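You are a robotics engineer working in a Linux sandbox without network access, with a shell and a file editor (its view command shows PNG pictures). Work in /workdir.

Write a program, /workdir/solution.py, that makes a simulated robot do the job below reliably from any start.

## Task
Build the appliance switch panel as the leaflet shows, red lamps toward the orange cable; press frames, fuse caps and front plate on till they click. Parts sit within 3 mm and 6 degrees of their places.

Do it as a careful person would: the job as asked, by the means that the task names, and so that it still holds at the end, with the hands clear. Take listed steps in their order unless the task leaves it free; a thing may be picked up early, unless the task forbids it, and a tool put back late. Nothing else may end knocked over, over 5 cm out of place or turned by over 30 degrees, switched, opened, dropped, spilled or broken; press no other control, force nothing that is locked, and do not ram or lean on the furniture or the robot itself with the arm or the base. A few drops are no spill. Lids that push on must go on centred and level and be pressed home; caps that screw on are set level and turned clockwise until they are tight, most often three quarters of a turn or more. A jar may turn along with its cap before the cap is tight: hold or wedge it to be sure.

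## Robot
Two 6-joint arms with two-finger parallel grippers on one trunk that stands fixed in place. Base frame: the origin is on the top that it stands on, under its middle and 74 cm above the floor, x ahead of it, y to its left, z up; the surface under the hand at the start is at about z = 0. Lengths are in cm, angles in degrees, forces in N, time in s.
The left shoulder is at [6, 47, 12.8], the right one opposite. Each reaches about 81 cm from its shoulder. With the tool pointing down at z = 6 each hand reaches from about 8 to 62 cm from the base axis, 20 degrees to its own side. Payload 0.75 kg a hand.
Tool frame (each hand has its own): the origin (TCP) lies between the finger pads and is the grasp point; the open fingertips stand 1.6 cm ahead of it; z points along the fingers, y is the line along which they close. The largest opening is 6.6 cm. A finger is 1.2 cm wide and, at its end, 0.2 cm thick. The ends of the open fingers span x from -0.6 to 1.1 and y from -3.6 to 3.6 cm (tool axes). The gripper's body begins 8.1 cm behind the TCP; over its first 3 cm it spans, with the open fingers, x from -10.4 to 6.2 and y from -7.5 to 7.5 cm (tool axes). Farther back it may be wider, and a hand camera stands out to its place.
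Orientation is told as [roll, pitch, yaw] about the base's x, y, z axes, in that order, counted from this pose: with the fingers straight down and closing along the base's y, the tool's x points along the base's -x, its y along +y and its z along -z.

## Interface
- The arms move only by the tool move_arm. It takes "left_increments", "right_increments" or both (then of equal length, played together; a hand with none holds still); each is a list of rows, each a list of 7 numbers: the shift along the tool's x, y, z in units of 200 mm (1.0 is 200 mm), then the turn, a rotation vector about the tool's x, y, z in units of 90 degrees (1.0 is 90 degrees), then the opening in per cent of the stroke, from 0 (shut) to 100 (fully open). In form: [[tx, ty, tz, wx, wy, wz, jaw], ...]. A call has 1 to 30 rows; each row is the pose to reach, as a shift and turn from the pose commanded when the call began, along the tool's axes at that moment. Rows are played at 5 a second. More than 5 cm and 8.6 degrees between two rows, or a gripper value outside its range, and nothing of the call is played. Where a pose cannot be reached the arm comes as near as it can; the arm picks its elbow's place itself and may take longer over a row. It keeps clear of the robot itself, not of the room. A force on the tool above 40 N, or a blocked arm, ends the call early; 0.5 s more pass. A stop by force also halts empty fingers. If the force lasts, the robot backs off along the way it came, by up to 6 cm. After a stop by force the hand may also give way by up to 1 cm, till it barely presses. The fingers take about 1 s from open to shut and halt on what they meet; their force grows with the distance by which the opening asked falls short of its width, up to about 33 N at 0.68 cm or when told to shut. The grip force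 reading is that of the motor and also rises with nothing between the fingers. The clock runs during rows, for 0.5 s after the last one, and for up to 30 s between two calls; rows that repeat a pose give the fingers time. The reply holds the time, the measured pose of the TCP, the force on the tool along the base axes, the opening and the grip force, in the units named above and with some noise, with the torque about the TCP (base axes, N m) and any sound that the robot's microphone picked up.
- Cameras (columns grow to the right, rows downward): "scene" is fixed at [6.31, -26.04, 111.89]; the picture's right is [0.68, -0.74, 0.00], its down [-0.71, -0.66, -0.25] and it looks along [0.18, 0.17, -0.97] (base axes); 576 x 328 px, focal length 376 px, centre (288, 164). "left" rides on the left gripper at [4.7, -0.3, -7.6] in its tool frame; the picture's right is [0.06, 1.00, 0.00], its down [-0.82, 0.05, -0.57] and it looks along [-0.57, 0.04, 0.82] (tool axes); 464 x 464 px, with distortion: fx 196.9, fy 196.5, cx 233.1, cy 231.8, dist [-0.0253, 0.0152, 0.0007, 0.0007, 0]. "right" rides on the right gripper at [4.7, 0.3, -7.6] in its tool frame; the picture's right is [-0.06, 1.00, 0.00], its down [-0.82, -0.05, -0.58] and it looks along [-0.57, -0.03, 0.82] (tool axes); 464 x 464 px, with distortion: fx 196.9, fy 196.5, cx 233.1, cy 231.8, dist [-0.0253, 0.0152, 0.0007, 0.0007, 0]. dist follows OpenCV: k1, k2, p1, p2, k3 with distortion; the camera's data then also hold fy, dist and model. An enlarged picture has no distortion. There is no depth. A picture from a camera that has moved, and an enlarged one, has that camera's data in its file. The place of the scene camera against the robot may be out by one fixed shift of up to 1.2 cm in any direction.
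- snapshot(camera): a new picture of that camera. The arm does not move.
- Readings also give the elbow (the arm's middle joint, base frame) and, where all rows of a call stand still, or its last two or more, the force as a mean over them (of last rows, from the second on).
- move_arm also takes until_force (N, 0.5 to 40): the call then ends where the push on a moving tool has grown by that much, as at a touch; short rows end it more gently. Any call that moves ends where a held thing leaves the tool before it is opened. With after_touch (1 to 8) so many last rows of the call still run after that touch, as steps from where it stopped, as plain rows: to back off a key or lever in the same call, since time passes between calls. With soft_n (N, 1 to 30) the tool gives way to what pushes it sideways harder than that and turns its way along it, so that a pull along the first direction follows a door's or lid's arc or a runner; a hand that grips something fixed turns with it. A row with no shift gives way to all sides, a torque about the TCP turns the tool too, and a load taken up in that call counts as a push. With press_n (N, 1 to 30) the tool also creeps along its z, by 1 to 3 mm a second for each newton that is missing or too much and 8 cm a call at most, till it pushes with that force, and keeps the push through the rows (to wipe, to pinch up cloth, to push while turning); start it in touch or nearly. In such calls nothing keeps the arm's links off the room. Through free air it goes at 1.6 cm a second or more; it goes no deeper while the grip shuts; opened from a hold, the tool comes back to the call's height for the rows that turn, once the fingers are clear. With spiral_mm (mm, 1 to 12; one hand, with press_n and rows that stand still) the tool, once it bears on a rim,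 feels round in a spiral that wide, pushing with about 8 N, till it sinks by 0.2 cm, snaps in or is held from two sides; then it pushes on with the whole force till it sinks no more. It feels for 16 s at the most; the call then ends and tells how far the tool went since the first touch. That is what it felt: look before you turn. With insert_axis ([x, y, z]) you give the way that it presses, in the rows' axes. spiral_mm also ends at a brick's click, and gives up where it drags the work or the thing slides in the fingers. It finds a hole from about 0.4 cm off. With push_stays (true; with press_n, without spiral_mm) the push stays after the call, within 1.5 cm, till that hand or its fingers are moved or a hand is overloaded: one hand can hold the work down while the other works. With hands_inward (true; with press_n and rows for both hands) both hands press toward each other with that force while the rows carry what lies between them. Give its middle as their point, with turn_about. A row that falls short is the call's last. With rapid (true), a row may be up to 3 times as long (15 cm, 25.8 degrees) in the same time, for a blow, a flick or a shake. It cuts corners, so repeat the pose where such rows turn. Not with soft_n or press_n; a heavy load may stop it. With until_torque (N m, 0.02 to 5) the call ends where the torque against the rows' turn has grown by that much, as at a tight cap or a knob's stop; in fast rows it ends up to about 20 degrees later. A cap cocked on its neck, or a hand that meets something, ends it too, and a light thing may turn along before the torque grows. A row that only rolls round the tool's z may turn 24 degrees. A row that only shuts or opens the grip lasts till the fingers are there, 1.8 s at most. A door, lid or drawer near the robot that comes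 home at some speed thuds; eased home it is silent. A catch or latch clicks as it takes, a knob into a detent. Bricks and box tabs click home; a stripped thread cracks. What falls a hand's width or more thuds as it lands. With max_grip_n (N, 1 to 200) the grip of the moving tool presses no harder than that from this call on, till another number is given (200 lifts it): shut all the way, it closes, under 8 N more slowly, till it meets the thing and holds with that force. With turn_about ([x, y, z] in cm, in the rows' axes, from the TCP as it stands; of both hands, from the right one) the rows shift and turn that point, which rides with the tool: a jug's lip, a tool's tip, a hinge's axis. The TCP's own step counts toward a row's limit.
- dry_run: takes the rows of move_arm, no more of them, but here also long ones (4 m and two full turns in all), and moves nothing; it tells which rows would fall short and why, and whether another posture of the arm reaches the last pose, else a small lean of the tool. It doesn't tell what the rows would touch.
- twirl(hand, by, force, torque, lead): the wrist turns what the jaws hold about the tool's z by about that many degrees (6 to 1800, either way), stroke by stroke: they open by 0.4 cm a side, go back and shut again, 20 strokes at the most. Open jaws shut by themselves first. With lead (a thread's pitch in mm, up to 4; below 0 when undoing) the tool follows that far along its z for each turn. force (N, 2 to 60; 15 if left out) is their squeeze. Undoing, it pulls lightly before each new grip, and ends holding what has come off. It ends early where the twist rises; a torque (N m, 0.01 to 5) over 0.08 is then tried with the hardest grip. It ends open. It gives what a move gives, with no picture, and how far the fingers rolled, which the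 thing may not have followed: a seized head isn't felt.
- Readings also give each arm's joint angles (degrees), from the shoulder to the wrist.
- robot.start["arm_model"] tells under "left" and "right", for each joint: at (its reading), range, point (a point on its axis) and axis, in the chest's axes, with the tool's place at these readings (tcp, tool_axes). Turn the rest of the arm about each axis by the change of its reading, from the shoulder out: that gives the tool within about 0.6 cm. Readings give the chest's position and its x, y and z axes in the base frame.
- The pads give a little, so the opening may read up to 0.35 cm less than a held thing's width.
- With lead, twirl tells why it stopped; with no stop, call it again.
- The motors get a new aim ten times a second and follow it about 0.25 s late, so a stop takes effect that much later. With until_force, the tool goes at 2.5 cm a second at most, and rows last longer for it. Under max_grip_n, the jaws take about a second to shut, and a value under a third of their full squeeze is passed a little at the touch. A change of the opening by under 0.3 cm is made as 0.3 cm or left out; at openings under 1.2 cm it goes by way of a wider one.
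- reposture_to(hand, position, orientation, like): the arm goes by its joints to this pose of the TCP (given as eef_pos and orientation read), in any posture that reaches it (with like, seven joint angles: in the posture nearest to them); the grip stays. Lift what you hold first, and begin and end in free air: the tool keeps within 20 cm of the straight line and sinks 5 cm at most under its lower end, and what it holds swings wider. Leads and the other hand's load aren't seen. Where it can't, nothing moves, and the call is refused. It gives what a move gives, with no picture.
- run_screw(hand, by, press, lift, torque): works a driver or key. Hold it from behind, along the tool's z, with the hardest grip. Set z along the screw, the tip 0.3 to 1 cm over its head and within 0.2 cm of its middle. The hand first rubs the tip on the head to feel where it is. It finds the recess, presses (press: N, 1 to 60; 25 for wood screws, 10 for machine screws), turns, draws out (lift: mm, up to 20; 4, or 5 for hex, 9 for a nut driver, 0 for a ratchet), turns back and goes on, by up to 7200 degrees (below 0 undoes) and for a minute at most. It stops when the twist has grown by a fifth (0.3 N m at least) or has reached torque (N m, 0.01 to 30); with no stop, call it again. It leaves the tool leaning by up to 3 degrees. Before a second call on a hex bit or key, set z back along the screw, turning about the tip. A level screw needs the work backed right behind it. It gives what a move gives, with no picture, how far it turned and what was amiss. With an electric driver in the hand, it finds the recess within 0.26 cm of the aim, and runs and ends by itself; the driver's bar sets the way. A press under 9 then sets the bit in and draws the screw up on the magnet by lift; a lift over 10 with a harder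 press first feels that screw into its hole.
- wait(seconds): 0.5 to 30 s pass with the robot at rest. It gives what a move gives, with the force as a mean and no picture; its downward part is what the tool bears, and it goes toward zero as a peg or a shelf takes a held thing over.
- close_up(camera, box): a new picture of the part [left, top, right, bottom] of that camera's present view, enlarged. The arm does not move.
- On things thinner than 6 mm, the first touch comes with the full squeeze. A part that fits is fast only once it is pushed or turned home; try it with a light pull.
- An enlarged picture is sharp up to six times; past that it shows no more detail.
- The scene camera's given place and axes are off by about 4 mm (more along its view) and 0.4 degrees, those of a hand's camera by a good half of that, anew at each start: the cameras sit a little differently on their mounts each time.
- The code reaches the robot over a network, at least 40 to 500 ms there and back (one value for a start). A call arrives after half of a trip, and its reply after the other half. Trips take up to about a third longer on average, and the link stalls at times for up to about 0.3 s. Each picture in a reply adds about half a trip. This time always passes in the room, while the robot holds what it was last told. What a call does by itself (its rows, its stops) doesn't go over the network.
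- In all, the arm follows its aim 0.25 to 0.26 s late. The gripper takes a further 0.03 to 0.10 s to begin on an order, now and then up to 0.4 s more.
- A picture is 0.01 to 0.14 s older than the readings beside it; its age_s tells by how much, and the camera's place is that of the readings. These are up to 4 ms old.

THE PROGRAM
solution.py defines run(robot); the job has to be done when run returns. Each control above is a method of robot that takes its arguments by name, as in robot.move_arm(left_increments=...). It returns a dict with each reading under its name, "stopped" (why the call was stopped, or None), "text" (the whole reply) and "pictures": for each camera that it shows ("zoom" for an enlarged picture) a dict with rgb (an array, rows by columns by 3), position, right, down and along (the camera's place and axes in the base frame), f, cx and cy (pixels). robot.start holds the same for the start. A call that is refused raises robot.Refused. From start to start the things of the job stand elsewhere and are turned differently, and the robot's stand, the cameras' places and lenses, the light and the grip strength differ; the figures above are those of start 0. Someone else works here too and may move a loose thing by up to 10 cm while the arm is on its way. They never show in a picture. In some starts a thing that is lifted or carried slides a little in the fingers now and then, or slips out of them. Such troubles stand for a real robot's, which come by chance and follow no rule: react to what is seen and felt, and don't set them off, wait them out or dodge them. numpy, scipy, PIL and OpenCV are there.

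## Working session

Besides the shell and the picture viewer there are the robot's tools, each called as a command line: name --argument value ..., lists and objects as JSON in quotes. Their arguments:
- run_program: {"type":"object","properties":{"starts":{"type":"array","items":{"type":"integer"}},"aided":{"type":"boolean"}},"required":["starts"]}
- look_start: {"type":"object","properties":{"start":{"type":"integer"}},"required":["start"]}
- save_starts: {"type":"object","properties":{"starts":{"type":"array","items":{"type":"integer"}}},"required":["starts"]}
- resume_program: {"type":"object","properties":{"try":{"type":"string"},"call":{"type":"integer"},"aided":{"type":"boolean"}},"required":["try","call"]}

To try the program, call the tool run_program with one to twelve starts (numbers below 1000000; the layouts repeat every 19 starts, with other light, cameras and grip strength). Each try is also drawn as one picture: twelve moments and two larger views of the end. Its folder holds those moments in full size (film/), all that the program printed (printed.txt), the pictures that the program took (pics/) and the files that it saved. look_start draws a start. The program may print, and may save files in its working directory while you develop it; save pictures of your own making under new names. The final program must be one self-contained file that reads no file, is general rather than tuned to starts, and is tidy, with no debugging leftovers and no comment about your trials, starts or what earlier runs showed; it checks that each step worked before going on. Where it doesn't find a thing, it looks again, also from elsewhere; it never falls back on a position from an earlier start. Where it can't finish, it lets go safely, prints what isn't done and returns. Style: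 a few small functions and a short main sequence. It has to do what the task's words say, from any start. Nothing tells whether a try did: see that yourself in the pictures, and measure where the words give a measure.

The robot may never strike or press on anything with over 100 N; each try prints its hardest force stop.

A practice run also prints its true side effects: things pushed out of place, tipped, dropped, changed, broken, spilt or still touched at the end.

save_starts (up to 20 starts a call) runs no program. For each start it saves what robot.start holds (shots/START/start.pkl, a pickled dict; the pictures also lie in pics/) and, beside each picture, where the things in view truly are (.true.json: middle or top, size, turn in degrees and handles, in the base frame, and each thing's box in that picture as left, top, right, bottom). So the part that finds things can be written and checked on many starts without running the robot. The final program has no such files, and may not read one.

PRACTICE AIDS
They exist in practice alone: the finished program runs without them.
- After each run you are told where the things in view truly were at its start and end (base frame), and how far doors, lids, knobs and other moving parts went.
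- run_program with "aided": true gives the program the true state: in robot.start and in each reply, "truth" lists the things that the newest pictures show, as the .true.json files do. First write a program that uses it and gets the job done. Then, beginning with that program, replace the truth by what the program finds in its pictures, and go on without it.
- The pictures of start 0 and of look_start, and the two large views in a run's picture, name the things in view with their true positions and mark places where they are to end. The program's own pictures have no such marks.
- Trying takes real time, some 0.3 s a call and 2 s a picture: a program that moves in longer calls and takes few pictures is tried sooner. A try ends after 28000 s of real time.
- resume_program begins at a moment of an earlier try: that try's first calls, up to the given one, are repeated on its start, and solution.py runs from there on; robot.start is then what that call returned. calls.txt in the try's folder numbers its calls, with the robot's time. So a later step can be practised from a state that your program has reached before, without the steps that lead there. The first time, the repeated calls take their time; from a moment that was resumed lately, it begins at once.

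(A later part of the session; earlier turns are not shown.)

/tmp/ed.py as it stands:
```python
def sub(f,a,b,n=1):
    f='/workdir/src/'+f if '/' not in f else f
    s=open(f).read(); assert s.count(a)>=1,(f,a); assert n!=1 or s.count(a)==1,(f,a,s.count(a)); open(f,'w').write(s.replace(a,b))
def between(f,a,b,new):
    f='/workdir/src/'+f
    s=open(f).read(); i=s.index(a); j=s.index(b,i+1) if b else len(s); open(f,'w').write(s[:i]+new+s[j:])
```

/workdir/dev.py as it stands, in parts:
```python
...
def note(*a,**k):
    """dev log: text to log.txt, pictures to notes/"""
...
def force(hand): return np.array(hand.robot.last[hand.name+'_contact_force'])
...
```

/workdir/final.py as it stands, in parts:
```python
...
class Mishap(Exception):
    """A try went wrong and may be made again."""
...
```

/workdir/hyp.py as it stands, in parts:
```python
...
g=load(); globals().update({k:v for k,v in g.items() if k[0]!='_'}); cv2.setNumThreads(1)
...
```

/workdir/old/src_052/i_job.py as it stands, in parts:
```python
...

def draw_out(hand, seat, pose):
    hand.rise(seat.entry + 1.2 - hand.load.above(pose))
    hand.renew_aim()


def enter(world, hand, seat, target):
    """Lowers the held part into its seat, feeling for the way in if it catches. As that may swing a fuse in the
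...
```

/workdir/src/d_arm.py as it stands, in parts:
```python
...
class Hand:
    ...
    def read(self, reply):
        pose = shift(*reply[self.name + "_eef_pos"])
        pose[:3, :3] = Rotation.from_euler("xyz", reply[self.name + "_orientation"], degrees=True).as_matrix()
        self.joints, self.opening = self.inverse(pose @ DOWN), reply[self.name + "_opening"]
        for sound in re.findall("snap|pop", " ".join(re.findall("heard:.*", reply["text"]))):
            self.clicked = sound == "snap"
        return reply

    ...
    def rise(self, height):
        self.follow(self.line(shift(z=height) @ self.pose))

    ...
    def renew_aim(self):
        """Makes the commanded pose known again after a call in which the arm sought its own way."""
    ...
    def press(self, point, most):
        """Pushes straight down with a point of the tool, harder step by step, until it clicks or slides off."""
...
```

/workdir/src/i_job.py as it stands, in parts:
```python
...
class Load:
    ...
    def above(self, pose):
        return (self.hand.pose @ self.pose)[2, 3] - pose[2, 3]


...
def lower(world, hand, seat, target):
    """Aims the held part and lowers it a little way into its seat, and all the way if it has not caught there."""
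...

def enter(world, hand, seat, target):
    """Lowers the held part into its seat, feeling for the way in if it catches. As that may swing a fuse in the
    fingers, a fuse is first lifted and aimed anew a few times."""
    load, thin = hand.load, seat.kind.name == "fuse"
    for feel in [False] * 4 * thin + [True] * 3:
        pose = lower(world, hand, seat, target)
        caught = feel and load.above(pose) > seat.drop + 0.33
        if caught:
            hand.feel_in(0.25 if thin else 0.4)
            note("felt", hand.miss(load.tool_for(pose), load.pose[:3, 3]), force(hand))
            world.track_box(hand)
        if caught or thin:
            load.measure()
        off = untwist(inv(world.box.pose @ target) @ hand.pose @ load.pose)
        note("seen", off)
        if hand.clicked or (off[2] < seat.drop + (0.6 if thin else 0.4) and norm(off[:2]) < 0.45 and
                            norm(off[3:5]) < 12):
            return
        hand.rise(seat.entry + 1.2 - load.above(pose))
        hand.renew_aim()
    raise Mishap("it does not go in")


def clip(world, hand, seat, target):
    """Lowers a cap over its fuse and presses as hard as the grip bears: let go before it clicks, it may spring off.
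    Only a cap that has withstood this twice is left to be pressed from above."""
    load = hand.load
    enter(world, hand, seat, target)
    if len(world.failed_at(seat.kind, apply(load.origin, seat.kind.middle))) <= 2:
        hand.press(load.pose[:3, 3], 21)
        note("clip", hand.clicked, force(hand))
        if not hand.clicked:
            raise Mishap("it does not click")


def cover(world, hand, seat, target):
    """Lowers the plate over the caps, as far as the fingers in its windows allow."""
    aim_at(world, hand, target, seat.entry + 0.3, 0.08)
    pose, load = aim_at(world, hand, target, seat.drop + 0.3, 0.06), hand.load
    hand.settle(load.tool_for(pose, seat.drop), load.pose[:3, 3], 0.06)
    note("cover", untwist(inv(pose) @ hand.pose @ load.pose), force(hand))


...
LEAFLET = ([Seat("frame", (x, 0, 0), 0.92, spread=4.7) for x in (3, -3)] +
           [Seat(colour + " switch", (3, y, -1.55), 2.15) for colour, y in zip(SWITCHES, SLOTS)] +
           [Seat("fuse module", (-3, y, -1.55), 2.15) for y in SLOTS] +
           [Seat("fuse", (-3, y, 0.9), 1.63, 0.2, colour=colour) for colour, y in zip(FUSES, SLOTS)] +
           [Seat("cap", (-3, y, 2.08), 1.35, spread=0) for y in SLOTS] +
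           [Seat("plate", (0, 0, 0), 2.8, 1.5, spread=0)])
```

```bash
cd /workdir; grep -v "^recognise\|   truth\|^scan\|^shut" runs/059_start125/log.txt | sed 's/np.float64//g; s/  */ /g' | cut -c1-150 | head -130
```

```text
saved s14 at call 498 t 685.0 cpu 0
PLAN cap at x -3, y 3.81 in the box [ 27.24 -23.67 2.07] right 0 1.56 0.0 0.8 True [-3. 3.81 2.08]
held 0.37 [ 0.01 -0.05 -0. -0.08 0.01 -0. ] 0.37 [ 0.01 -0.05 -0. -0.08 0.01 -0. ] #2
held 0.45 [ 0. -0. -0.02 0.06 0.02 0. ] 0.45 [ 0. -0. -0.02 0.06 0.02 0. ] #3
stress 0.22
held 0.41 [ 0. -0.01 -0.04 -0.08 0.01 0.02] 0.41 [ 0. -0.01 -0.04 -0.08 0.01 0.02] #4
panel [(0.58), (0.58)] 1756 [ 0. -0.01 0.02 -0.06 0.22 -0.08] #5
over [-0.01 0.04 1.56 0.19 0.25 -0.29] [ 1.4 2.4 -1.8]
peck [-0.01 -0.05 0.66] [-0.8 -1.6 2.1]
down [ 0.04 -0.01 0.26] [2.3 5.5 3.7]
seen [ 0.11 -0.17 0.26 -0.39 0.22 0.13]
 [517] move_arm 713.9 | heard: snap
 press 6 [30.01 -5.16 8.59] [-0.6 -4.1 8.2] True
clip True [-1.1 -2.3 1. ]
panel [(0.64), (0.64)] 1740 [-0.01 -0.01 -0.02 0.05 -0.35 -0.02] #6
saved s15 at call 523 t 720.0 cpu 3
PLAN cap at x -3, y 1.27 in the box [ 27.06 -28.88 2.12] right 0 1.56 0.0 0.77 True [-3. 1.27 2.08]
held 0.5 [ 0.03 -0.05 -0. -0.04 0.02 0.02] 0.5 [ 0.03 -0.05 -0. -0.04 0.02 0.02] #9
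held 0.57 [ 0. 0. -0.01 -0.06 0.03 0.03] 0.57 [ 0. 0. -0.01 -0.06 0.03 0.03] #10
stress 0.25
held 0.56 [ 0. -0.01 -0. -0.06 0.02 -0.01] 0.56 [ 0. -0.01 -0. -0.06 0.02 -0.01] #11
panel [(0.57), (0.58)] 1557 [ 0.02 -0. -0. 0.07 0.43 -0. ] #12
over [ 0.07 -0.07 1.78 -0.93 0.06 -0.08] [ 1.8 3.4 -1.1]
peck [0.08 0. 0.61] [-2.5 -4.1 -0.3]
down [ 0.12 -0.04 0.33] [5.1 6.2 4.1]
 [546] move_arm spiral 771.5 | the right tool went since the first touch: [-0.11, 0.4, -0.34]
felt [ 0.02 0.36 -0.02] [ -4.2 -10.6 8.7]
panel [(0.65), (0.66)] 1428 [ 0.07 0.15 -0.03 -0.29 0.05 -0.32] #13
held 0.41 [-0. 0.01 -0.07 -0.03 0. 0.02] 0.73 [ 0. -0.01 0.06 -0.06 11.47 -0. ] LOOSE #14
seen [ 0.01 -0.05 -0.04 -12.05 1.49 -0.45]
held 0.69 [-0. -0. -0.01 -0.08 -0.01 0. ] 0.69 [-0. -0. -0.01 -0.08 -0.01 0. ] #15
panel [(0.56), (0.56)] 1616 [-0.03 0.01 -0.08 0.17 -0.01 0.29] #16
over [ 0.05 0.03 1.66 0.05 -0.05 -0.04] [-0.7 -1.6 6.3]
peck [-0.06 0.12 1.67] [-3.4 -4.8 12.3]
 [559] move_arm spiral 798.7 | the right tool went since the first touch: [1.03, -1.18, -0.28]
felt [ 0.99 -1.08 1.41] [-0.7 1. 12.3]
panel [(0.5), (0.51)] 1769 [ 0.05 0.07 0.12 -0.01 -0.08 -0.12] #17
held 0.37 [ 0. 0. -0.09 0. 0. 0. ] 0.37 [ 0. 0. -0.09 0. 0. 0. ] #18
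seen [-0.26 1.46 1.39 0.41 -0.91 0.31]
held 0.41 [ 0. -0. 0. 0.08 0. -0.02] 0.41 [ 0. -0. 0. 0.08 0. -0.02] #19
panel [(0.53), (0.53)] 1886 [-0.09 -0.09 -0.12 -0.08 0.04 -0.15] #20
over [-0.04 0.03 1.63 0.35 0.1 -0.03] [ 2.7 2.9 -0.1]
peck [0.06 0.08 1.59] [-2.1 -3.6 13.3]
 [575] move_arm spiral 831.5 | the right tool went since the first touch: [-0.02, 0.04, 0.01]
felt [0.01 0.11 1.6 ] [-5.5 -5.9 6.4]
panel [(0.56), (0.58)] 1539 [0.07 0.04 0.07 0.03 0.1 0.05] #21
held 0.65 [-0. 0.01 -0.06 -0.04 -0.01 -0.02] 0.65 [-0. 0.01 -0.06 -0.04 -0.01 -0.02] #22
seen [ 0.01 -0.09 1.58 0.46 -0.58 0.69]
MISHAP it does not go in
held 0.66 [ 0. 0. -0.01 -0.03 0. -0.01] 0.66 [ 0. 0. -0.01 -0.03 0. -0.01] #23
PLAN cap at x -3, y 1.27 in the box [ 27.3 -29.12 2.12] right 0 1.56 0.0 0.78 True [-3. 1.27 2.08]
held 0.35 [-0.03 -0.05 -0. -0.03 0. 0.03] 0.35 [-0.03 -0.05 -0. -0.03 0. 0.03] #26
held 0.51 [ 0. -0.01 -0.02 -0.01 0.02 0.01] 0.51 [ 0. -0.01 -0.02 -0.01 0.02 0.01] #27
stress 0.0
held 0.56 [ 0. 0. -0.01 -0.03 0.02 0. ] 0.56 [ 0. 0. -0.01 -0.03 0.02 0. ] #28
panel [(0.56), (0.57)] 1513 [ 0.04 -0. 0.03 0.11 -0.11 -0.08] #29
over [-0.02 0.06 1.65 0.06 0.14 0.05] [2.9 4.3 0.4]
peck [0.05 0.04 1.58] [-4.6 -5.9 15. ]
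 [609] move_arm spiral 897.6 | the right tool went since the first touch: [0.68, -1.09, -0.15]
felt [ 0.72 -1.02 1.45] [3.6 5.1 8.3]
panel [(0.51), (0.51)] 1710 [-0.01 0.01 0.01 0.06 0.07 0.01] #30
held 0.42 [-0. 0.02 -0.15 -0.14 -0. 0.02] 0.42 [-0. 0.02 -0.15 -0.14 -0. 0.02] #31
seen [ 0.17 1.25 1.58 0.14 -0.34 -0.68]
held 0.41 [-0. 0. -0. -0.12 -0.01 0.02] 0.41 [-0. 0. -0. -0.12 -0.01 0.02] #32
panel [(0.53), (0.53)] 1713 [-0.01 -0.01 0. -0.03 -0.04 0.03] #33
over [ 0.01 0. 1.75 -0.49 -0.29 0.17] [2. 1.6 2.1]
peck [0.19 0.04 1.6 ] [-0.1 -2.2 16.6]
 [621] move_arm spiral 925.1 | the right tool went since the first touch: [0.21, -0.75, 0.01]
felt [ 0.35 -0.73 1.62] [-4.4 -6.2 3.9]
panel [(0.51), (0.51)] 1576 [ 0.05 -0. -0.01 0.03 0.04 -0.02] #34
held 0.38 [-0. 0. -0.05 -0.06 -0. 0.01] 0.38 [-0. 0. -0.05 -0.06 -0. 0.01] #35
seen [ 0.28 0.73 1.68 -0.6 -1.85 0.8 ]
held 0.36 [ 0. -0.01 0.11 -0.06 0. 0.01] 0.36 [ 0. -0.01 0.11 -0.06 0. 0.01] #36
panel [(0.54), (0.54)] 1683 [-0.02 -0.01 -0.03 0.04 -0.01 -0.08] #37
over [-0.05 0.14 1.66 -1.88 -0.8 -0.11] [ 0.7 -4.6 11.8]
peck [ 0.15 -0.04 1.64] [-0.5 -8.6 20.7]
 [637] move_arm spiral 957.5 | the right tool went since the first touch: [0.03, -0.6, 0.01]
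felt [ 0.1 -0.7 1.67] [-0.3 3.3 11. ]
panel [(0.53), (0.52)] 1504 [-0.01 0.06 0.02 -0.07 0.04 0.1 ] #38
held 0.43 [-0. 0.01 -0.03 -0.11 -0. 0.02] 0.43 [-0. 0.01 -0.03 -0.11 -0. 0.02] #39
seen [ 0.44 0.62 1.68 -2.6 -3.1 2.14]
MISHAP it does not go in
held 0.33 [-0. -0.04 -0. -0.04 -0. -0. ] 0.33 [-0. -0.04 -0. -0.04 -0. -0. ] #40
PLAN cap at x -3, y 1.27 in the box [ 27.4 -29.18 2.11] right 0 1.56 0.0 0.78 True [-3. 1.27 2.08]
held 0.47 [ 0.06 -0.05 -0. 0. 0.02 -0.03] 0.47 [ 0.06 -0.05 -0. 0. 0.02 -0.03] #43
held 0.58 [ 0. 0. -0.01 -0.09 0.01 0.04] 0.58 [ 0. 0. -0.01 -0.09 0.01 0.04] #44
stress 0.28
held 0.55 [ 0. -0. -0. -0.05 0.01 -0.04] 0.55 [ 0. -0. -0. -0.05 0.01 -0.04] #45
panel [(0.57), (0.57)] 1629 [-0.01 -0.01 0.02 0.08 -0.08 -0.07] #46
over [-0.01 0.04 1.61 0.26 -0.04 0.15] [4.3 6.9 1.9]
peck [ 0.02 -0.01 1.55] [-2.3 -3.9 15.3]
 [668] move_arm spiral 1014.4 | the right tool went since the first touch: [-0.36, 0.81, 0.12]
felt [-0.34 0.75 1.66] [-4.4 -6.2 8.3]
panel [(0.52), (0.51)] 1364 [ 0.1 0.13 -0.01 -0.06 0.02 -0.1 ] #47
held 0.33 [-0. -0.02 -0.05 -0.04 0. 0.01] 0.33 [-0. -0.02 -0.05 -0.04 0. 0.01] #48
seen [ 0.47 -0.48 1.71 0.86 -1. -0.56]
held 0.28 [-0. -0. -0.06 0.02 -0. -0.02] 0.28 [-0. -0. -0.06 0.02 -0. -0.02] #49
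panel [(0.61), (0.61)] 1411 [-0.03 0.03 -0.02 -0.02 0.06 -0.08] #50
over [ 0.1 -0.13 1.7 1.14 0.8 0.13] [-2.3 2. 14.2]
peck [-0.07 0.08 1.58] [-6.8 -3.9 19.9]
 [684] move_arm spiral 1046.8 | the right tool went since the first touch: [-0.09, -0.02, 0.04]
felt [-0.16 0.01 1.61] [2.2 1.9 8.1]
panel [(0.57), (0.57)] 1449 [ 0.03 -0.05 0.01 -0.04 -0.07 -0.1 ] #51
held 0.56 [ 0. 0.02 -0.09 -0.25 0. 0. ] 0.56 [ 0. 0.02 -0.09 -0.25 0. 0. ] #52
seen [ 0.16 -0.1 1.7 2.9 1.24 -2.99]
held 0.6 [-0. 0. 0.01 -0.03 -0.01 -0.01] 0.6 [-0. 0. 0.01 -0.03 -0.01 -0.01] #53
panel [(0.6), (0.61)] 1596 [-0.06 0.01 -0.05 0.01 0.04 0.06] #54
over [-0.13 0.15 1.57 -1.01 -2.24 -0.27] [ 4.5 3.1 15.3]
peck [ 0.12 -0.08 1.5 ] [ 4.1 0.6 22.8]
 [700] move_arm spiral 1079.3 | the right tool went since the first touch: [0.08, 0.91, 0.05]
felt [0.11 0.74 1.56] [-7.2 -8.1 9.8]
panel [(0.59), (0.61)] 1279 [ 0.05 -0.04 0.07 -0.05 0.04 0.11] #55
held 0.56 [-0. -0. -0.2 -0.02 -0.02 -0.02] 0.56 [-0. -0. -0.2 -0.02 -0.02 -0.02] #56
seen [-0.27 -0.75 1.69 0.23 -5.06 1.39]
MISHAP it does not go in
held 0.51 [-0. 0. -0. 0.05 -0.01 -0.05] 0.51 [-0. 0. -0. 0.05 -0.01 -0.05] #57
PLAN cap at x -3, y 1.27 in the box [ 27.35 -28.98 2.07] right 0 1.56 0.0 0.79 True [-3. 1.27 2.08]
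held 0.37 [-0.04 -0.07 -0. 0.02 0.01 -0.02] 0.37 [-0.04 -0.07 -0. 0.02 0.01 -0.02] #60
held 0.43 [ 0. -0.02 -0.01 0.02 0. -0.04] 0.43 [ 0. -0.02 -0.01 0.02 0. -0.04] #61
stress 0.16
held 0.44 [ 0. 0. -0. 0.05 0. -0.05] 0.44 [ 0. 0. -0. 0.05 0. -0.05] #62
panel [(0.58), (0.58)] 1554 [ 0.01 0.06 0.02 0.03 0.02 -0.27] #63
over [-0.04 -0.04 1.64 0.13 0.41 -0. ] [ 2.8 5. -0.1]
peck [0.01 0.09 1.53] [-2.3 -4.3 13.8]
 [741] move_arm spiral 1153.7 | the right tool went since the first touch: [-0.1, 0.06, 0.04]
felt [-0.11 0.15 1.56] [ 0.1 6. 12.6]
panel [(0.53), (0.54)] 1443 [ 0.01 -0.04 -0.03 0.07 -0.05 0.2 ] #64
held 0.34 [ 0. 0.03 0.01 0.02 0. -0.02] 0.34 [ 0. 0.03 0.01 0.02 0. -0.02] #65
seen [ 0. -0.27 1.58 -0.51 0.04 1.02]
held 0.4 [ 0. -0.01 -0.24 -0.07 0.01 -0.05] 0.4 [ 0. -0.01 -0.24 -0.07 0.01 -0.05] #66
```

```bash
cd /workdir && python3 - <<'E'
exec(open('/tmp/ed.py').read())
sub('i_job.py','''        hand.rise(seat.entry + 1.2 - load.above(pose))
        hand.renew_aim()
    raise Mishap("it does not go in")''','''        draw_out(hand, seat, pose)
    raise Mishap("it does not go in")''')
sub('i_job.py','''def enter(world''','''def draw_out(hand, seat, pose):
    hand.rise(seat.entry + 1.2 - hand.load.above(pose))
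    hand.renew_aim()


def enter(world''')
between('i_job.py','def clip(world','def cover(world','''def clip(world, hand, seat, target):
    """Lowers a cap over its fuse, anew while it catches on the holder's rim, and presses it as hard as the grip
    bears: a cap that falls into its seat may spring off, and one that is forced on the rim jams."""
    load = hand.load
    for bearable in (0, 0, 0, 0.25, 0.35, 0.5):
        pose = lower(world, hand, seat, target)
        if load.above(pose) < 0.16:
            hand.press(load.pose[:3, 3], 18)
            note("clip", hand.clicked, force(hand))
            return
        if hand.clicked or load.above(pose) < bearable:
            return
        draw_out(hand, seat, pose)
    raise Mishap("it does not go in")


''')
E
cat > hook.py <<'E'
# stress: aim the caps off by 0.1 to 0.3 cm at first and by half of that later
def _wrap(g):
    import numpy as np
    old=g['aim_at']; rng=np.random.default_rng(); seen={}
    def aim_at(world,hand,target,height,within):
        if hand.load.part.kind.name=='cap':
            if hand.load not in seen:
                a=rng.uniform(0,6.3); r=rng.uniform(.1,.3); off=np.array([r*np.cos(a),r*np.sin(a),0]); seen[hand.load]=off/2; g['note']('stress',float(r))
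            else: off=seen[hand.load]
            target=target@g['shift'](*off)
        return old(world,hand,target,height,within)
    g['aim_at']=aim_at
_wrap(g)
del LEAFLET[18:]
E
cp hook.py hook_stress2.txt
```

```text
(no output)
```

resume_program --try "052_start125" --call 498

```text
start 125: the program ran to its end; ended at 890 s after 151 calls; force stops 0; side effects: none; picture: runs/060_start125/film.png
truly, at the start (base frame, cm): fridge switch module middle [15.7, 0.4, 1.9], turned -18.0 degrees; fuse module middle [34.3, -24.0, 3.3], turned -86.0 degrees; cartridge fuse middle [23.0, -25.1, 2.5], turned -90.0 degrees; hood switch module middle [26.5, 9.1, 3.1], turned -130.0 degrees; fuse module middle [43.7, -31.4, 3.3], turned -117.0 degrees; cartridge fuse middle [23.0, -32.3, 2.5], turned -90.0 degrees; washer switch module middle [16.1, 11.9, 1.9], turned 166.0 degrees; fuse module middle [30.5, -49.9, 3.3], turned 69.0 degrees; cartridge fuse middle [23.0, -28.7, 2.5], turned -90.0 degrees; hob switch module middle [17.6, 27.2, 2.4], turned 84.0 degrees; fuse module middle [34.1, -43.0, 3.3], turned -95.0 degrees; cartridge fuse middle [23.0, -35.9, 2.5], turned -90.0 degrees; grid frame middle [45.5, 12.0, 2.3], turned -90.0 degrees; grid frame middle [36.7, 12.0, 2.3], turned -90.0 degrees; fuse cap middle [27.7, -24.0, 2.1], turned -90.0 degrees; fuse cap middle [27.7, -29.2, 2.1], turned -90.0 degrees
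truly, at the end (base frame, cm): fridge switch module middle [36.5, -5.4, 6.9], turned -90.0 degrees; fuse module middle [30.5, -5.4, 7.1], turned -90.0 degrees; hood switch module middle [36.5, -7.9, 6.9], turned -90.0 degrees; fuse module middle [30.6, -7.9, 7.1], turned -90.0 degrees; washer switch module middle [36.5, -10.5, 6.9], turned -90.0 degrees; fuse module middle [30.5, -13.0, 7.1], turned 90.0 degrees; hob switch module middle [36.5, -13.0, 6.9], turned -90.0 degrees; fuse module middle [30.5, -10.5, 7.1], turned 90.0 degrees; grid frame middle [30.6, -9.1, 6.9], turned -90.0 degrees; grid frame middle [36.6, -9.2, 6.9], turned -90.0 degrees; fuse cap middle [30.5, -5.4, 9.6], turned 59.0 degrees; fuse cap middle [30.6, -7.9, 9.6], turned 119.0 degrees; fuse cap middle [30.5, -10.5, 9.6], turned -104.0 degrees; fuse cap middle [30.5, -13.0, 9.6], turned 59.0 degrees; front plate middle [45.5, -42.5, 3.9], turned -90.0 degrees; switch box middle [34.6, -9.2, 4.3], turned -90.0 degrees
```

```bash
cd /workdir; python3 clips.py 060; grep -v "del LEAFLET" hook_stress2.txt > hook.py; : > resume.txt; cp -r src old/src_061
```

```text
125 3.81 right 0 s0.23 | down 0.08,0.06,F0 P15:-0.14/0.01F17* T
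125 1.27 right 0 s0.28 | down 0.04,0.35,F4 | down 0.08,0.07,F3 P9:-0.10/0.01F15* T
125 -1.27 right 0 s0.12 | down 0.05,0.28,F1 | down 0.09,0.04,F3 P9:-0.07/0.03F14* T
125 -3.81 right 0 s0.26 | down 0.11,0.23,F2 | down 0.12,0.00,F1 P15:-0.10/0.04F19* T
```

run_program --starts '[128,129,130,131,132,133,134,135,136,137,138,139]'

```text
start 128: the program ran to its end; ended at 1076 s after 853 calls; force stops 1, the hardest at 40 N; side effects: none; picture: runs/061_start128/film.png
truly, at the start (base frame, cm): fridge switch module middle [16.0, 22.9, 1.9], turned 111.0 degrees; fuse module middle [34.3, -14.0, 3.3], turned -86.0 degrees; cartridge fuse middle [23.0, -15.1, 2.5], turned -90.0 degrees; hood switch module middle [23.2, 33.0, 3.1], turned -159.0 degrees; fuse module middle [33.9, -19.6, 3.3], turned -89.0 degrees; cartridge fuse middle [23.0, -22.3, 2.5], turned -90.0 degrees; washer switch module middle [28.3, 24.5, 3.1], turned 154.0 degrees; fuse module middle [34.3, -25.2, 3.3], turned -92.0 degrees; cartridge fuse middle [23.0, -18.7, 2.5], turned -90.0 degrees; hob switch module middle [16.2, 7.8, 1.9], turned 101.0 degrees; fuse module middle [49.0, -22.1, 3.3], turned -82.0 degrees; cartridge fuse middle [23.0, -25.9, 2.5], turned -90.0 degrees; grid frame middle [45.5, 22.0, 2.3], turned -90.0 degrees; grid frame middle [36.7, 22.0, 2.3], turned -90.0 degrees; fuse cap middle [26.2, -12.2, 2.1], turned 2.0 degrees; fuse cap middle [27.7, -19.2, 2.1], turned -90.0 degrees
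truly, at the end (base frame, cm): fridge switch module middle [36.5, 4.7, 6.9], turned -90.0 degrees; fuse module middle [30.4, 4.7, 7.1], turned 90.0 degrees; cartridge fuse middle [30.4, 4.7, 8.8], turned 22.0 degrees; hood switch module middle [36.5, 2.2, 6.9], turned -91.0 degrees; fuse module middle [30.4, 2.1, 7.1], turned 90.0 degrees; washer switch module middle [36.4, -0.4, 6.9], turned -90.0 degrees; fuse module middle [30.4, -0.4, 7.1], turned 91.0 degrees; hob switch module middle [36.5, -2.9, 6.9], turned -90.0 degrees; fuse module middle [30.5, -2.9, 7.1], turned -89.0 degrees; grid frame middle [30.5, 0.9, 6.9], turned -90.0 degrees; grid frame middle [36.5, 0.9, 6.9], turned 90.0 degrees; fuse cap middle [30.4, 4.7, 9.6], turned 114.0 degrees; fuse cap middle [30.4, 2.1, 9.6], turned 168.0 degrees; fuse cap middle [30.5, -2.9, 9.6], turned 171.0 degrees; front plate middle [33.5, 0.9, 7.2], turned 89.0 degrees

start 129: the program ran to its end; ended at 1882 s after 1002 calls; force stops 4, the hardest at 42 N; side effects: none; picture: runs/061_start129/film.png
truly, at the start (base frame, cm): fridge switch module middle [16.7, 3.8, 1.9], turned 12.0 degrees; fuse module middle [30.5, -31.3, 3.3], turned 37.0 degrees; cartridge fuse middle [23.0, -10.1, 2.5], turned -90.0 degrees; hood switch module middle [26.4, 22.2, 3.1], turned 88.0 degrees; fuse module middle [35.2, -11.8, 3.3], turned 88.0 degrees; cartridge fuse middle [23.0, -17.3, 2.5], turned -90.0 degrees; washer switch module middle [15.8, 31.5, 1.9], turned -116.0 degrees; fuse module middle [34.3, -20.2, 3.3], turned -92.0 degrees; cartridge fuse middle [23.0, -13.7, 2.5], turned -90.0 degrees; hob switch module middle [16.4, 22.6, 1.9], turned 157.0 degrees; fuse module middle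 [33.9, -25.8, 3.3], turned -95.0 degrees; cartridge fuse middle [23.0, -20.9, 2.5], turned -90.0 degrees; grid frame middle [45.5, 27.0, 2.3], turned -90.0 degrees; grid frame middle [36.7, 27.0, 2.3], turned -90.0 degrees; fuse cap middle [27.7, -9.0, 2.1], turned -90.0 degrees; fuse cap middle [27.7, -14.2, 2.1], turned -90.0 degrees
truly, at the end (base frame, cm): fridge switch module middle [16.7, 3.8, 1.9], turned 12.0 degrees; fuse module middle [30.5, -31.3, 3.3], turned 37.0 degrees; cartridge fuse middle [23.0, -10.1, 2.5], turned -90.0 degrees; hood switch module middle [26.4, 22.2, 3.1], turned 88.0 degrees; fuse module middle [35.2, -11.8, 3.3], turned 88.0 degrees; cartridge fuse middle [23.0, -17.3, 2.5], turned -90.0 degrees; washer switch module middle [15.8, 31.5, 1.9], turned -116.0 degrees; fuse module middle [34.3, -20.2, 3.3], turned -92.0 degrees; hob switch module middle [16.4, 22.6, 1.9], turned 157.0 degrees; fuse module middle [33.9, -25.8, 3.3], turned -95.0 degrees; cartridge fuse middle [23.0, -20.9, 2.5], turned -90.0 degrees; grid frame middle [35.7, 3.3, 7.4], turned 89.0 degrees; grid frame middle [31.2, 5.1, 5.7], turned -99.0 degrees; fuse cap middle [27.7, -9.1, 2.1], turned -90.0 degrees; fuse cap middle [27.7, -14.2, 2.1], turned -90.0 degrees; fuse cap middle [27.7, -19.4, 2.1], turned -90.0 degrees

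start 130: the program ran to its end; ended at 1141 s after 722 calls; force stops 0; side effects: none; picture: runs/061_start130/film.png
truly, at the start (base frame, cm): fridge switch module middle [15.4, -6.9, 1.2], turned 29.0 degrees; fuse module middle [45.8, -21.8, 3.3], turned 80.0 degrees; cartridge fuse middle [23.0, -15.1, 2.5], turned -90.0 degrees; hood switch module middle [16.9, 34.3, 1.9], turned 78.0 degrees; fuse module middle [39.8, -21.4, 3.3], turned 0.0 degrees; cartridge fuse middle [23.0, -22.3, 2.5], turned -90.0 degrees; washer switch module middle [15.7, 9.9, 1.2], turned -35.0 degrees; fuse module middle [34.8, -28.5, 3.3], turned -2.0 degrees; cartridge fuse middle [23.0, -18.7, 2.5], turned -90.0 degrees; hob switch module middle [17.7, 26.9, 2.4], turned -90.0 degrees; fuse module middle [31.1, -37.5, 3.3], turned -158.0 degrees; cartridge fuse middle [23.0, -25.9, 2.5], turned -90.0 degrees; grid frame middle [45.5, 22.0, 2.3], turned -90.0 degrees; grid frame middle [36.7, 22.0, 2.3], turned -90.0 degrees; fuse cap middle [27.7, -14.0, 2.1], turned -90.0 degrees; fuse cap middle [27.7, -19.2, 2.1], turned -90.0 degrees
truly, at the end (base frame, cm): fridge switch module middle [36.5, 4.9, 6.9], turned -90.0 degrees; fuse module middle [30.5, 2.3, 7.1], turned 90.0 degrees; hood switch module middle [36.6, 2.3, 6.9], turned -90.0 degrees; fuse module middle [30.5, 4.8, 7.1], turned -89.0 degrees; washer switch module middle [36.5, -0.2, 6.9], turned -90.0 degrees; fuse module middle [30.5, -0.3, 7.1], turned 91.0 degrees; hob switch module middle [36.6, -2.8, 6.9], turned -90.0 degrees; fuse module middle [30.6, -2.8, 7.1], turned -89.0 degrees; grid frame middle [30.6, 1.0, 6.9], turned -90.0 degrees; grid frame middle [36.6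, 1.0, 6.9], turned 90.0 degrees; fuse cap middle [30.5, 4.8, 9.6], turned 168.0 degrees; fuse cap middle [30.5, 2.3, 9.6], turned 165.0 degrees; fuse cap middle [30.5, -0.3, 9.6], turned 37.0 degrees; fuse cap middle [30.6, -2.8, 9.6], turned -59.0 degrees; front plate middle [33.6, 1.0, 7.2], turned 90.0 degrees

start 131: the program ran to its end; ended at 1223 s after 724 calls; force stops 0; side effects: none; picture: runs/061_start131/film.png
truly, at the start (base frame, cm): fridge switch module middle [16.3, 11.7, 1.9], turned -144.0 degrees; fuse module middle [34.3, -24.0, 3.3], turned -86.0 degrees; cartridge fuse middle [23.0, -25.1, 2.5], turned -90.0 degrees; hood switch module middle [26.7, 28.0, 3.1], turned -35.0 degrees; fuse module middle [35.1, -33.8, 3.3], turned 11.0 degrees; cartridge fuse middle [23.0, -32.3, 2.5], turned -90.0 degrees; washer switch module middle [29.7, 14.0, 3.1], turned 11.0 degrees; fuse module middle [33.5, -48.7, 3.3], turned -87.0 degrees; cartridge fuse middle [23.0, -28.7, 2.5], turned -90.0 degrees; hob switch module middle [15.9, -2.8, 1.2], turned -55.0 degrees; fuse module middle [32.6, -42.3, 3.3], turned 44.0 degrees; cartridge fuse middle [23.0, -35.9, 2.5], turned -90.0 degrees; grid frame middle [45.5, 12.0, 2.3], turned -90.0 degrees; grid frame middle [36.7, 12.0, 2.3], turned -90.0 degrees; fuse cap middle [27.7, -24.0, 2.1], turned -90.0 degrees; fuse cap middle [27.7, -29.2, 2.1], turned -90.0 degrees
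truly, at the end (base frame, cm): fridge switch module middle [36.5, -5.3, 6.9], turned -91.0 degrees; fuse module middle [30.6, -5.4, 7.1], turned -91.0 degrees; hood switch module middle [36.5, -7.9, 6.9], turned -90.0 degrees; fuse module middle [30.5, -7.9, 7.1], turned 90.0 degrees; washer switch module middle [36.5, -10.5, 6.9], turned -90.0 degrees; fuse module middle [30.5, -13.0, 7.1], turned -90.0 degrees; hob switch module middle [36.5, -13.0, 6.9], turned -90.0 degrees; fuse module middle [30.5, -10.4, 7.1], turned 90.0 degrees; grid frame middle [30.5, -9.2, 6.9], turned -90.0 degrees; grid frame middle [36.5, -9.2, 6.9], turned -90.0 degrees; fuse cap middle [30.6, -5.4, 9.6], turned 150.0 degrees; fuse cap middle [30.5, -7.9, 9.6], turned 160.0 degrees; fuse cap middle [30.5, -10.4, 9.6], turned 150.0 degrees; fuse cap middle [30.5, -13.0, 9.6], turned -15.0 degrees; front plate middle [33.5, -9.2, 7.2], turned 89.0 degrees; switch box middle [34.5, -9.2, 4.3], turned -90.0 degrees

start 132: the program ran to its end; ended at 1544 s after 1074 calls; force stops 0; side effects: none; picture: runs/061_start132/film.png
truly, at the start (base frame, cm): fridge switch module middle [15.0, -0.3, 1.9], turned -164.0 degrees; fuse module middle [36.4, -24.6, 3.3], turned -118.0 degrees; cartridge fuse middle [23.0, -25.1, 2.5], turned -90.0 degrees; hood switch module middle [30.0, 30.0, 3.1], turned -11.0 degrees; fuse module middle [33.9, -29.6, 3.3], turned -89.0 degrees; cartridge fuse middle [23.0, -32.3, 2.5], turned -90.0 degrees; washer switch module middle [21.7, 6.8, 3.1], turned 74.0 degrees; fuse module middle [34.3, -35.2, 3.3], turned -92.0 degrees; cartridge fuse middle [23.0, -28.7, 2.5], turned -90.0 degrees; hob switch module middle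 [14.6, 25.7, 1.2], turned 17.0 degrees; fuse module middle [31.4, -44.7, 3.3], turned -31.0 degrees; cartridge fuse middle [23.0, -35.9, 2.5], turned -90.0 degrees; grid frame middle [45.5, 12.0, 2.3], turned -90.0 degrees; grid frame middle [36.7, 12.0, 2.3], turned -90.0 degrees; fuse cap middle [27.7, -24.0, 2.1], turned -90.0 degrees; fuse cap middle [27.7, -29.2, 2.1], turned -90.0 degrees
truly, at the end (base frame, cm): fridge switch module middle [36.5, -5.1, 6.9], turned -91.0 degrees; fuse module middle [30.5, -5.0, 7.1], turned -90.0 degrees; hood switch module middle [36.5, -7.6, 6.9], turned -90.0 degrees; fuse module middle [30.4, -7.6, 7.1], turned -90.0 degrees; washer switch module middle [36.4, -10.2, 6.9], turned -90.0 degrees; fuse module middle [30.4, -10.1, 7.1], turned -90.0 degrees; hob switch module middle [36.5, -12.7, 6.9], turned -91.0 degrees; fuse module middle [30.5, -12.7, 7.1], turned 90.0 degrees; grid frame middle [30.4, -8.9, 6.9], turned -90.0 degrees; grid frame middle [36.4, -8.9, 6.9], turned -91.0 degrees; fuse cap middle [30.5, -5.0, 9.6], turned 18.0 degrees; fuse cap middle [33.7, -12.2, 8.2], turned 37.0 degrees; fuse cap middle [30.4, -7.6, 9.6], turned -124.0 degrees; fuse cap middle [29.9, -11.3, 9.7], turned -166.0 degrees; front plate middle [45.5, -42.5, 3.9], turned -90.0 degrees; switch box middle [34.4, -8.9, 4.3], turned -90.0 degrees

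start 133: the program ran to its end; ended at 1218 s after 762 calls; force stops 0; side effects: none; picture: runs/061_start133/film.png
truly, at the start (base frame, cm): fridge switch module middle [24.0, 22.5, 3.1], turned -33.0 degrees; fuse module middle [34.3, -24.0, 3.3], turned -86.0 degrees; cartridge fuse middle [23.0, -25.1, 2.5], turned -90.0 degrees; hood switch module middle [28.0, 5.9, 3.1], turned -122.0 degrees; fuse module middle [31.2, -49.8, 3.3], turned -121.0 degrees; washer switch module middle [14.9, -5.2, 1.9], turned 76.0 degrees; fuse module middle [34.5, -29.1, 3.3], turned -72.0 degrees; hob switch module middle [21.6, 33.1, 3.1], turned 55.0 degrees; fuse module middle [47.5, -32.2, 3.3], turned 89.0 degrees; grid frame middle [45.5, 12.0, 2.3], turned -90.0 degrees; grid frame middle [36.7, 12.0, 2.3], turned -90.0 degrees; fuse cap middle [27.7, -24.0, 2.1], turned -90.0 degrees; fuse cap middle [27.7, -29.2, 2.1], turned -90.0 degrees; fuse cap middle [27.7, -34.4, 2.1], turned -90.0 degrees; fuse cap middle [27.7, -39.6, 2.1], turned -90.0 degrees; front plate middle [45.5, -42.5, 3.9], turned -90.0 degrees
truly, at the end (base frame, cm): fridge switch module middle [36.4, -5.2, 6.9], turned -90.0 degrees; fuse module middle [30.5, -5.2, 7.1], turned -90.0 degrees; cartridge fuse middle [30.4, -5.2, 8.8], turned 177.0 degrees; hood switch module middle [36.4, -7.8, 6.9], turned -90.0 degrees; fuse module middle [30.5, -12.8, 7.1], turned -90.0 degrees; washer switch module middle [36.4, -10.3, 6.9], turned -90.0 degrees; fuse module middle [30.4, -7.7, 7.1], turned -90.0 degrees; hob switch module middle [36.4, -12.9, 6.9], turned -90.0 degrees; fuse module middle [30.4, -10.3, 7.1], turned 90.0 degrees; grid frame middle [30.4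, -9.0, 6.9], turned -90.0 degrees; grid frame middle [36.4, -9.0, 6.9], turned -90.0 degrees; fuse cap middle [30.5, -5.2, 9.6], turned -169.0 degrees; fuse cap middle [30.4, -7.7, 9.6], turned -120.0 degrees; fuse cap middle [30.4, -10.3, 9.6], turned 120.0 degrees; fuse cap middle [30.5, -12.8, 9.6], turned -180.0 degrees; front plate middle [33.4, -9.0, 7.2], turned 90.0 degrees

start 134: the program ran to its end; ended at 1220 s after 753 calls; force stops 0; side effects: none; picture: runs/061_start134/film.png
truly, at the start (base frame, cm): fridge switch module middle [14.1, -5.8, 1.9], turned 131.0 degrees; fuse module middle [34.3, -14.0, 3.3], turned -86.0 degrees; cartridge fuse middle [23.0, -15.1, 2.5], turned -90.0 degrees; hood switch module middle [24.8, 28.1, 3.1], turned -105.0 degrees; fuse module middle [33.6, -25.5, 3.3], turned -48.0 degrees; cartridge fuse middle [23.0, -22.3, 2.5], turned -90.0 degrees; washer switch module middle [22.9, 17.2, 3.1], turned -27.0 degrees; fuse module middle [44.0, -22.5, 3.3], turned 93.0 degrees; cartridge fuse middle [23.0, -18.7, 2.5], turned -90.0 degrees; hob switch module middle [29.4, 41.9, 3.1], turned 30.0 degrees; fuse module middle [33.5, -36.6, 3.3], turned -65.0 degrees; cartridge fuse middle [23.0, -25.9, 2.5], turned -90.0 degrees; grid frame middle [45.5, 22.0, 2.3], turned -90.0 degrees; grid frame middle [36.7, 22.0, 2.3], turned -90.0 degrees; fuse cap middle [27.7, -14.0, 2.1], turned -90.0 degrees; fuse cap middle [27.7, -19.2, 2.1], turned -90.0 degrees
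truly, at the end (base frame, cm): fridge switch module middle [36.6, 4.5, 6.9], turned -90.0 degrees; fuse module middle [30.5, 4.5, 7.1], turned 91.0 degrees; hood switch module middle [36.7, 2.0, 6.9], turned -90.0 degrees; fuse module middle [30.6, -0.6, 7.1], turned -89.0 degrees; washer switch module middle [36.6, -0.5, 6.9], turned -90.0 degrees; fuse module middle [30.6, 1.9, 7.1], turned 91.0 degrees; hob switch module middle [36.6, -3.0, 6.9], turned -89.0 degrees; fuse module middle [30.6, -3.1, 7.1], turned -90.0 degrees; grid frame middle [30.6, 0.7, 6.9], turned -89.0 degrees; grid frame middle [36.6, 0.8, 6.9], turned 90.0 degrees; fuse cap middle [30.5, 4.5, 9.6], turned 167.0 degrees; fuse cap middle [30.6, 1.9, 9.6], turned 46.0 degrees; fuse cap middle [30.6, -0.6, 9.6], turned 38.0 degrees; fuse cap middle [30.6, -3.1, 9.6], turned -112.0 degrees; front plate middle [33.6, 0.7, 7.2], turned 90.0 degrees

start 135: the program ran to its end; ended at 1043 s after 770 calls; force stops 0; side effects: none; picture: runs/061_start135/film.png
truly, at the start (base frame, cm): fridge switch module middle [16.4, 15.3, 1.9], turned 75.0 degrees; fuse module middle [37.1, -22.0, 3.3], turned 102.0 degrees; cartridge fuse middle [23.0, -15.1, 2.5], turned -90.0 degrees; hood switch module middle [14.8, 33.7, 1.2], turned -147.0 degrees; fuse module middle [45.9, -21.7, 3.3], turned 72.0 degrees; cartridge fuse middle [23.0, -22.3, 2.5], turned -90.0 degrees; washer switch module middle [26.9, 36.7, 3.1], turned -77.0 degrees; fuse module middle [30.6, -39.3, 3.3], turned 77.0 degrees; cartridge fuse middle [23.0, -18.7, 2.5], turned -90.0 degrees; hob switch module middle [27.5, 22.8, 3.1], turned -77.0 degrees; fuse module middle [34.7, -32.3, 3.3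], turned -171.0 degrees; cartridge fuse middle [23.0, -25.9, 2.5], turned -90.0 degrees; grid frame middle [45.5, 22.0, 2.3], turned -90.0 degrees; grid frame middle [36.7, 22.0, 2.3], turned -90.0 degrees; fuse cap middle [27.7, -14.0, 2.1], turned -90.0 degrees; fuse cap middle [27.7, -19.2, 2.1], turned -90.0 degrees
truly, at the end (base frame, cm): fridge switch module middle [36.6, 4.7, 6.9], turned -90.0 degrees; fuse module middle [30.6, 4.6, 7.1], turned -90.0 degrees; cartridge fuse middle [30.6, 4.6, 8.8], turned 13.0 degrees; hood switch module middle [36.6, 2.1, 6.9], turned -90.0 degrees; fuse module middle [30.6, 2.0, 7.1], turned -90.0 degrees; washer switch module middle [36.6, -0.5, 6.9], turned -90.0 degrees; fuse module middle [30.6, -3.0, 7.1], turned -90.0 degrees; hob switch module middle [36.6, -3.0, 6.9], turned -90.0 degrees; fuse module middle [30.6, -0.5, 7.1], turned -90.0 degrees; grid frame middle [30.6, 0.8, 6.9], turned -90.0 degrees; grid frame middle [36.6, 0.8, 6.9], turned 90.0 degrees; fuse cap middle [30.6, 4.6, 9.6], turned 19.0 degrees; fuse cap middle [30.6, 2.0, 9.6], turned -101.0 degrees; fuse cap middle [30.6, -0.5, 9.6], turned 48.0 degrees; fuse cap middle [30.6, -3.0, 9.6], turned 59.0 degrees; front plate middle [33.6, 0.8, 7.2], turned 90.0 degrees

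start 136: the program ran to its end; ended at 1028 s after 754 calls; force stops 0; side effects: none; picture: runs/061_start136/film.png
truly, at the start (base frame, cm): fridge switch module middle [20.2, 12.9, 3.1], turned 158.0 degrees; fuse module middle [34.3, -14.0, 3.3], turned -86.0 degrees; hood switch module middle [20.5, 28.4, 3.1], turned 91.0 degrees; fuse module middle [36.2, -19.6, 3.3], turned -113.0 degrees; washer switch module middle [13.7, 6.0, 1.9], turned -71.0 degrees; fuse module middle [31.1, -40.3, 3.3], turned 50.0 degrees; hob switch module middle [24.7, 19.0, 3.1], turned 82.0 degrees; fuse module middle [32.3, -30.2, 3.3], turned 15.0 degrees; grid frame middle [45.5, 22.0, 2.3], turned -90.0 degrees; grid frame middle [36.7, 22.0, 2.3], turned -90.0 degrees; fuse cap middle [27.7, -14.0, 2.1], turned -90.0 degrees; fuse cap middle [27.7, -29.6, 2.1], turned -90.0 degrees; front plate middle [45.5, -32.5, 3.9], turned -90.0 degrees; switch box middle [34.5, 1.0, 4.3], turned -90.0 degrees; switch kit board middle [35.5, 1.0, 2.1], turned -90.0 degrees; switch leaflet middle [63.0, -2.6, 13.3], turned -90.0 degrees
truly, at the end (base frame, cm): fridge switch module middle [36.7, 4.8, 6.9], turned -89.0 degrees; fuse module middle [30.7, 4.7, 7.1], turned -90.0 degrees; hood switch module middle [36.8, 2.3, 6.9], turned -89.0 degrees; fuse module middle [30.7, 2.2, 7.1], turned 90.0 degrees; washer switch module middle [36.8, -0.2, 6.9], turned -89.0 degrees; fuse module middle [30.8, -2.9, 7.1], turned 90.0 degrees; hob switch module middle [36.9, -2.8, 6.9], turned -89.0 degrees; fuse module middle [30.8, -0.4, 7.1], turned 90.0 degrees; grid frame middle [30.8, 0.9, 6.9], turned -90.0 degrees; grid frame middle [36.8, 1.0, 6.9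], turned 91.0 degrees; fuse cap middle [30.7, 4.7, 9.6], turned 165.0 degrees; fuse cap middle [30.7, 2.2, 9.6], turned 8.0 degrees; fuse cap middle [30.8, -0.4, 9.6], turned 48.0 degrees; fuse cap middle [30.8, -2.9, 9.6], turned 46.0 degrees; front plate middle [33.8, 1.0, 7.2], turned -89.0 degrees

start 137: the program ran to its end; ended at 1041 s after 764 calls; force stops 0; side effects: none; picture: runs/061_start137/film.png
truly, at the start (base frame, cm): fridge switch module middle [17.2, 25.3, 2.4], turned -63.0 degrees; fuse module middle [34.3, -9.0, 3.3], turned -86.0 degrees; cartridge fuse middle [23.0, -10.1, 2.5], turned -90.0 degrees; hood switch module middle [15.5, 11.8, 1.2], turned -156.0 degrees; fuse module middle [35.7, -14.8, 3.3], turned -116.0 degrees; cartridge fuse middle [23.0, -17.3, 2.5], turned -90.0 degrees; washer switch module middle [16.3, -6.5, 1.9], turned -62.0 degrees; fuse module middle [32.2, -24.0, 3.3], turned 170.0 degrees; cartridge fuse middle [23.0, -13.7, 2.5], turned -90.0 degrees; hob switch module middle [20.1, 33.7, 3.1], turned -86.0 degrees; fuse module middle [32.5, -34.4, 3.3], turned 145.0 degrees; cartridge fuse middle [23.0, -20.9, 2.5], turned -90.0 degrees; grid frame middle [45.5, 27.0, 2.3], turned -90.0 degrees; grid frame middle [36.7, 27.0, 2.3], turned -90.0 degrees; fuse cap middle [27.7, -9.0, 2.1], turned -90.0 degrees; fuse cap middle [27.7, -14.2, 2.1], turned -90.0 degrees
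truly, at the end (base frame, cm): fridge switch module middle [36.4, 9.9, 6.9], turned -89.0 degrees; fuse module middle [30.4, 9.9, 7.1], turned -90.0 degrees; cartridge fuse middle [30.4, 9.8, 8.8], turned -39.0 degrees; hood switch module middle [36.4, 7.4, 6.9], turned -90.0 degrees; fuse module middle [30.4, 7.3, 7.1], turned 90.0 degrees; washer switch module middle [36.4, 4.8, 6.9], turned -90.0 degrees; fuse module middle [30.5, 4.8, 7.1], turned 90.0 degrees; cartridge fuse middle [30.5, 4.8, 8.8], turned 162.0 degrees; hob switch module middle [36.5, 2.3, 6.9], turned -89.0 degrees; fuse module middle [30.5, 2.2, 7.1], turned 91.0 degrees; grid frame middle [30.5, 6.0, 6.9], turned -90.0 degrees; grid frame middle [36.5, 6.1, 6.9], turned 90.0 degrees; fuse cap middle [30.4, 9.9, 9.6], turned -42.0 degrees; fuse cap middle [30.4, 7.3, 9.6], turned 170.0 degrees; fuse cap middle [30.5, 4.8, 9.6], turned 166.0 degrees; fuse cap middle [30.5, 2.2, 9.7], turned 31.0 degrees

start 138: the program ran to its end; ended at 950 s after 709 calls; force stops 0; side effects: none; picture: runs/061_start138/film.png
truly, at the start (base frame, cm): fridge switch module middle [16.0, 13.1, 1.9], turned -25.0 degrees; fuse module middle [34.3, -9.0, 3.3], turned -86.0 degrees; cartridge fuse middle [23.0, -10.1, 2.5], turned -90.0 degrees; hood switch module middle [15.5, 25.3, 1.9], turned -58.0 degrees; fuse module middle [33.9, -14.6, 3.3], turned -89.0 degrees; cartridge fuse middle [23.0, -17.3, 2.5], turned -90.0 degrees; washer switch module middle [20.8, 16.6, 3.1], turned 178.0 degrees; fuse module middle [34.3, -20.2, 3.3], turned -92.0 degrees; cartridge fuse middle [23.0, -13.7, 2.5], turned -90.0 degrees; hob switch module middle [23.1, 31.4, 3.1],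 turned -1.0 degrees; fuse module middle [32.1, -29.7, 3.3], turned -2.0 degrees; cartridge fuse middle [23.0, -20.9, 2.5], turned -90.0 degrees; grid frame middle [45.5, 27.0, 2.3], turned -90.0 degrees; grid frame middle [36.7, 27.0, 2.3], turned -90.0 degrees; fuse cap middle [27.0, -7.3, 2.1], turned -127.0 degrees; fuse cap middle [27.7, -14.2, 2.1], turned -90.0 degrees
truly, at the end (base frame, cm): fridge switch module middle [36.6, 10.0, 6.9], turned -90.0 degrees; fuse module middle [30.6, 10.0, 7.1], turned -90.0 degrees; hood switch module middle [36.7, 7.4, 6.9], turned -90.0 degrees; fuse module middle [30.6, 7.3, 7.1], turned 90.0 degrees; washer switch module middle [36.6, 4.8, 6.9], turned -90.0 degrees; fuse module middle [30.6, 4.8, 7.1], turned 90.0 degrees; hob switch module middle [36.6, 2.3, 6.9], turned -90.0 degrees; fuse module middle [30.6, 2.3, 7.1], turned 90.0 degrees; grid frame middle [30.6, 6.1, 6.9], turned -90.0 degrees; grid frame middle [36.6, 6.1, 6.9], turned -90.0 degrees; fuse cap middle [30.6, 10.0, 9.6], turned 159.0 degrees; fuse cap middle [30.6, 7.3, 9.6], turned 168.0 degrees; fuse cap middle [30.6, 4.8, 9.6], turned 171.0 degrees; fuse cap middle [30.6, 2.3, 9.6], turned 48.0 degrees; front plate middle [33.6, 6.1, 7.2], turned -90.0 degrees; switch box middle [34.6, 6.1, 4.3], turned -90.0 degrees

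start 139: the program ran to its end; ended at 1290 s after 800 calls; force stops 0; side effects: none; picture: runs/061_start139/film.png
truly, at the start (base frame, cm): fridge switch module middle [15.0, 14.2, 1.9], turned 4.0 degrees; fuse module middle [34.3, -9.0, 3.3], turned -86.0 degrees; cartridge fuse middle [23.0, -10.1, 2.5], turned -90.0 degrees; hood switch module middle [26.8, 42.8, 3.1], turned -141.0 degrees; fuse module middle [33.9, -14.6, 3.3], turned -89.0 degrees; cartridge fuse middle [23.0, -17.3, 2.5], turned -90.0 degrees; washer switch module middle [17.4, 26.5, 2.4], turned 106.0 degrees; fuse module middle [34.3, -20.2, 3.3], turned -92.0 degrees; cartridge fuse middle [23.0, -13.7, 2.5], turned -90.0 degrees; hob switch module middle [15.7, 7.9, 1.2], turned 150.0 degrees; fuse module middle [33.5, -29.8, 3.3], turned 62.0 degrees; cartridge fuse middle [23.0, -20.9, 2.5], turned -90.0 degrees; grid frame middle [45.5, 27.0, 2.3], turned -90.0 degrees; grid frame middle [36.7, 27.0, 2.3], turned -90.0 degrees; fuse cap middle [27.7, -9.0, 2.1], turned -90.0 degrees; fuse cap middle [27.7, -14.2, 2.1], turned -90.0 degrees
truly, at the end (base frame, cm): fridge switch module middle [36.6, 9.8, 6.9], turned -90.0 degrees; fuse module middle [30.6, 9.8, 7.1], turned -90.0 degrees; hood switch module middle [36.6, 7.3, 6.9], turned -90.0 degrees; fuse module middle [30.5, 7.3, 7.1], turned 90.0 degrees; washer switch module middle [36.5, 4.7, 6.9], turned -90.0 degrees; fuse module middle [30.6, 4.7, 7.1], turned 90.0 degrees; hob switch module middle [36.5, 2.2, 6.9], turned -90.0 degrees; fuse module middle [30.5, 2.2, 7.1], turned -90.0 degrees; grid frame middle [30.6, 6.0, 6.9], turned 90.0 degrees; grid frame middle [36.6, 6.0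, 6.9], turned -90.0 degrees; fuse cap middle [30.6, 9.8, 9.6], turned -135.0 degrees; fuse cap middle [30.5, 7.3, 9.6], turned 16.0 degrees; fuse cap middle [30.6, 4.7, 9.6], turned 30.0 degrees; fuse cap middle [30.5, 2.2, 9.6], turned 48.0 degrees; front plate middle [33.6, 6.0, 7.2], turned -90.0 degrees; switch box middle [34.6, 6.0, 4.3], turned -90.0 degrees
```

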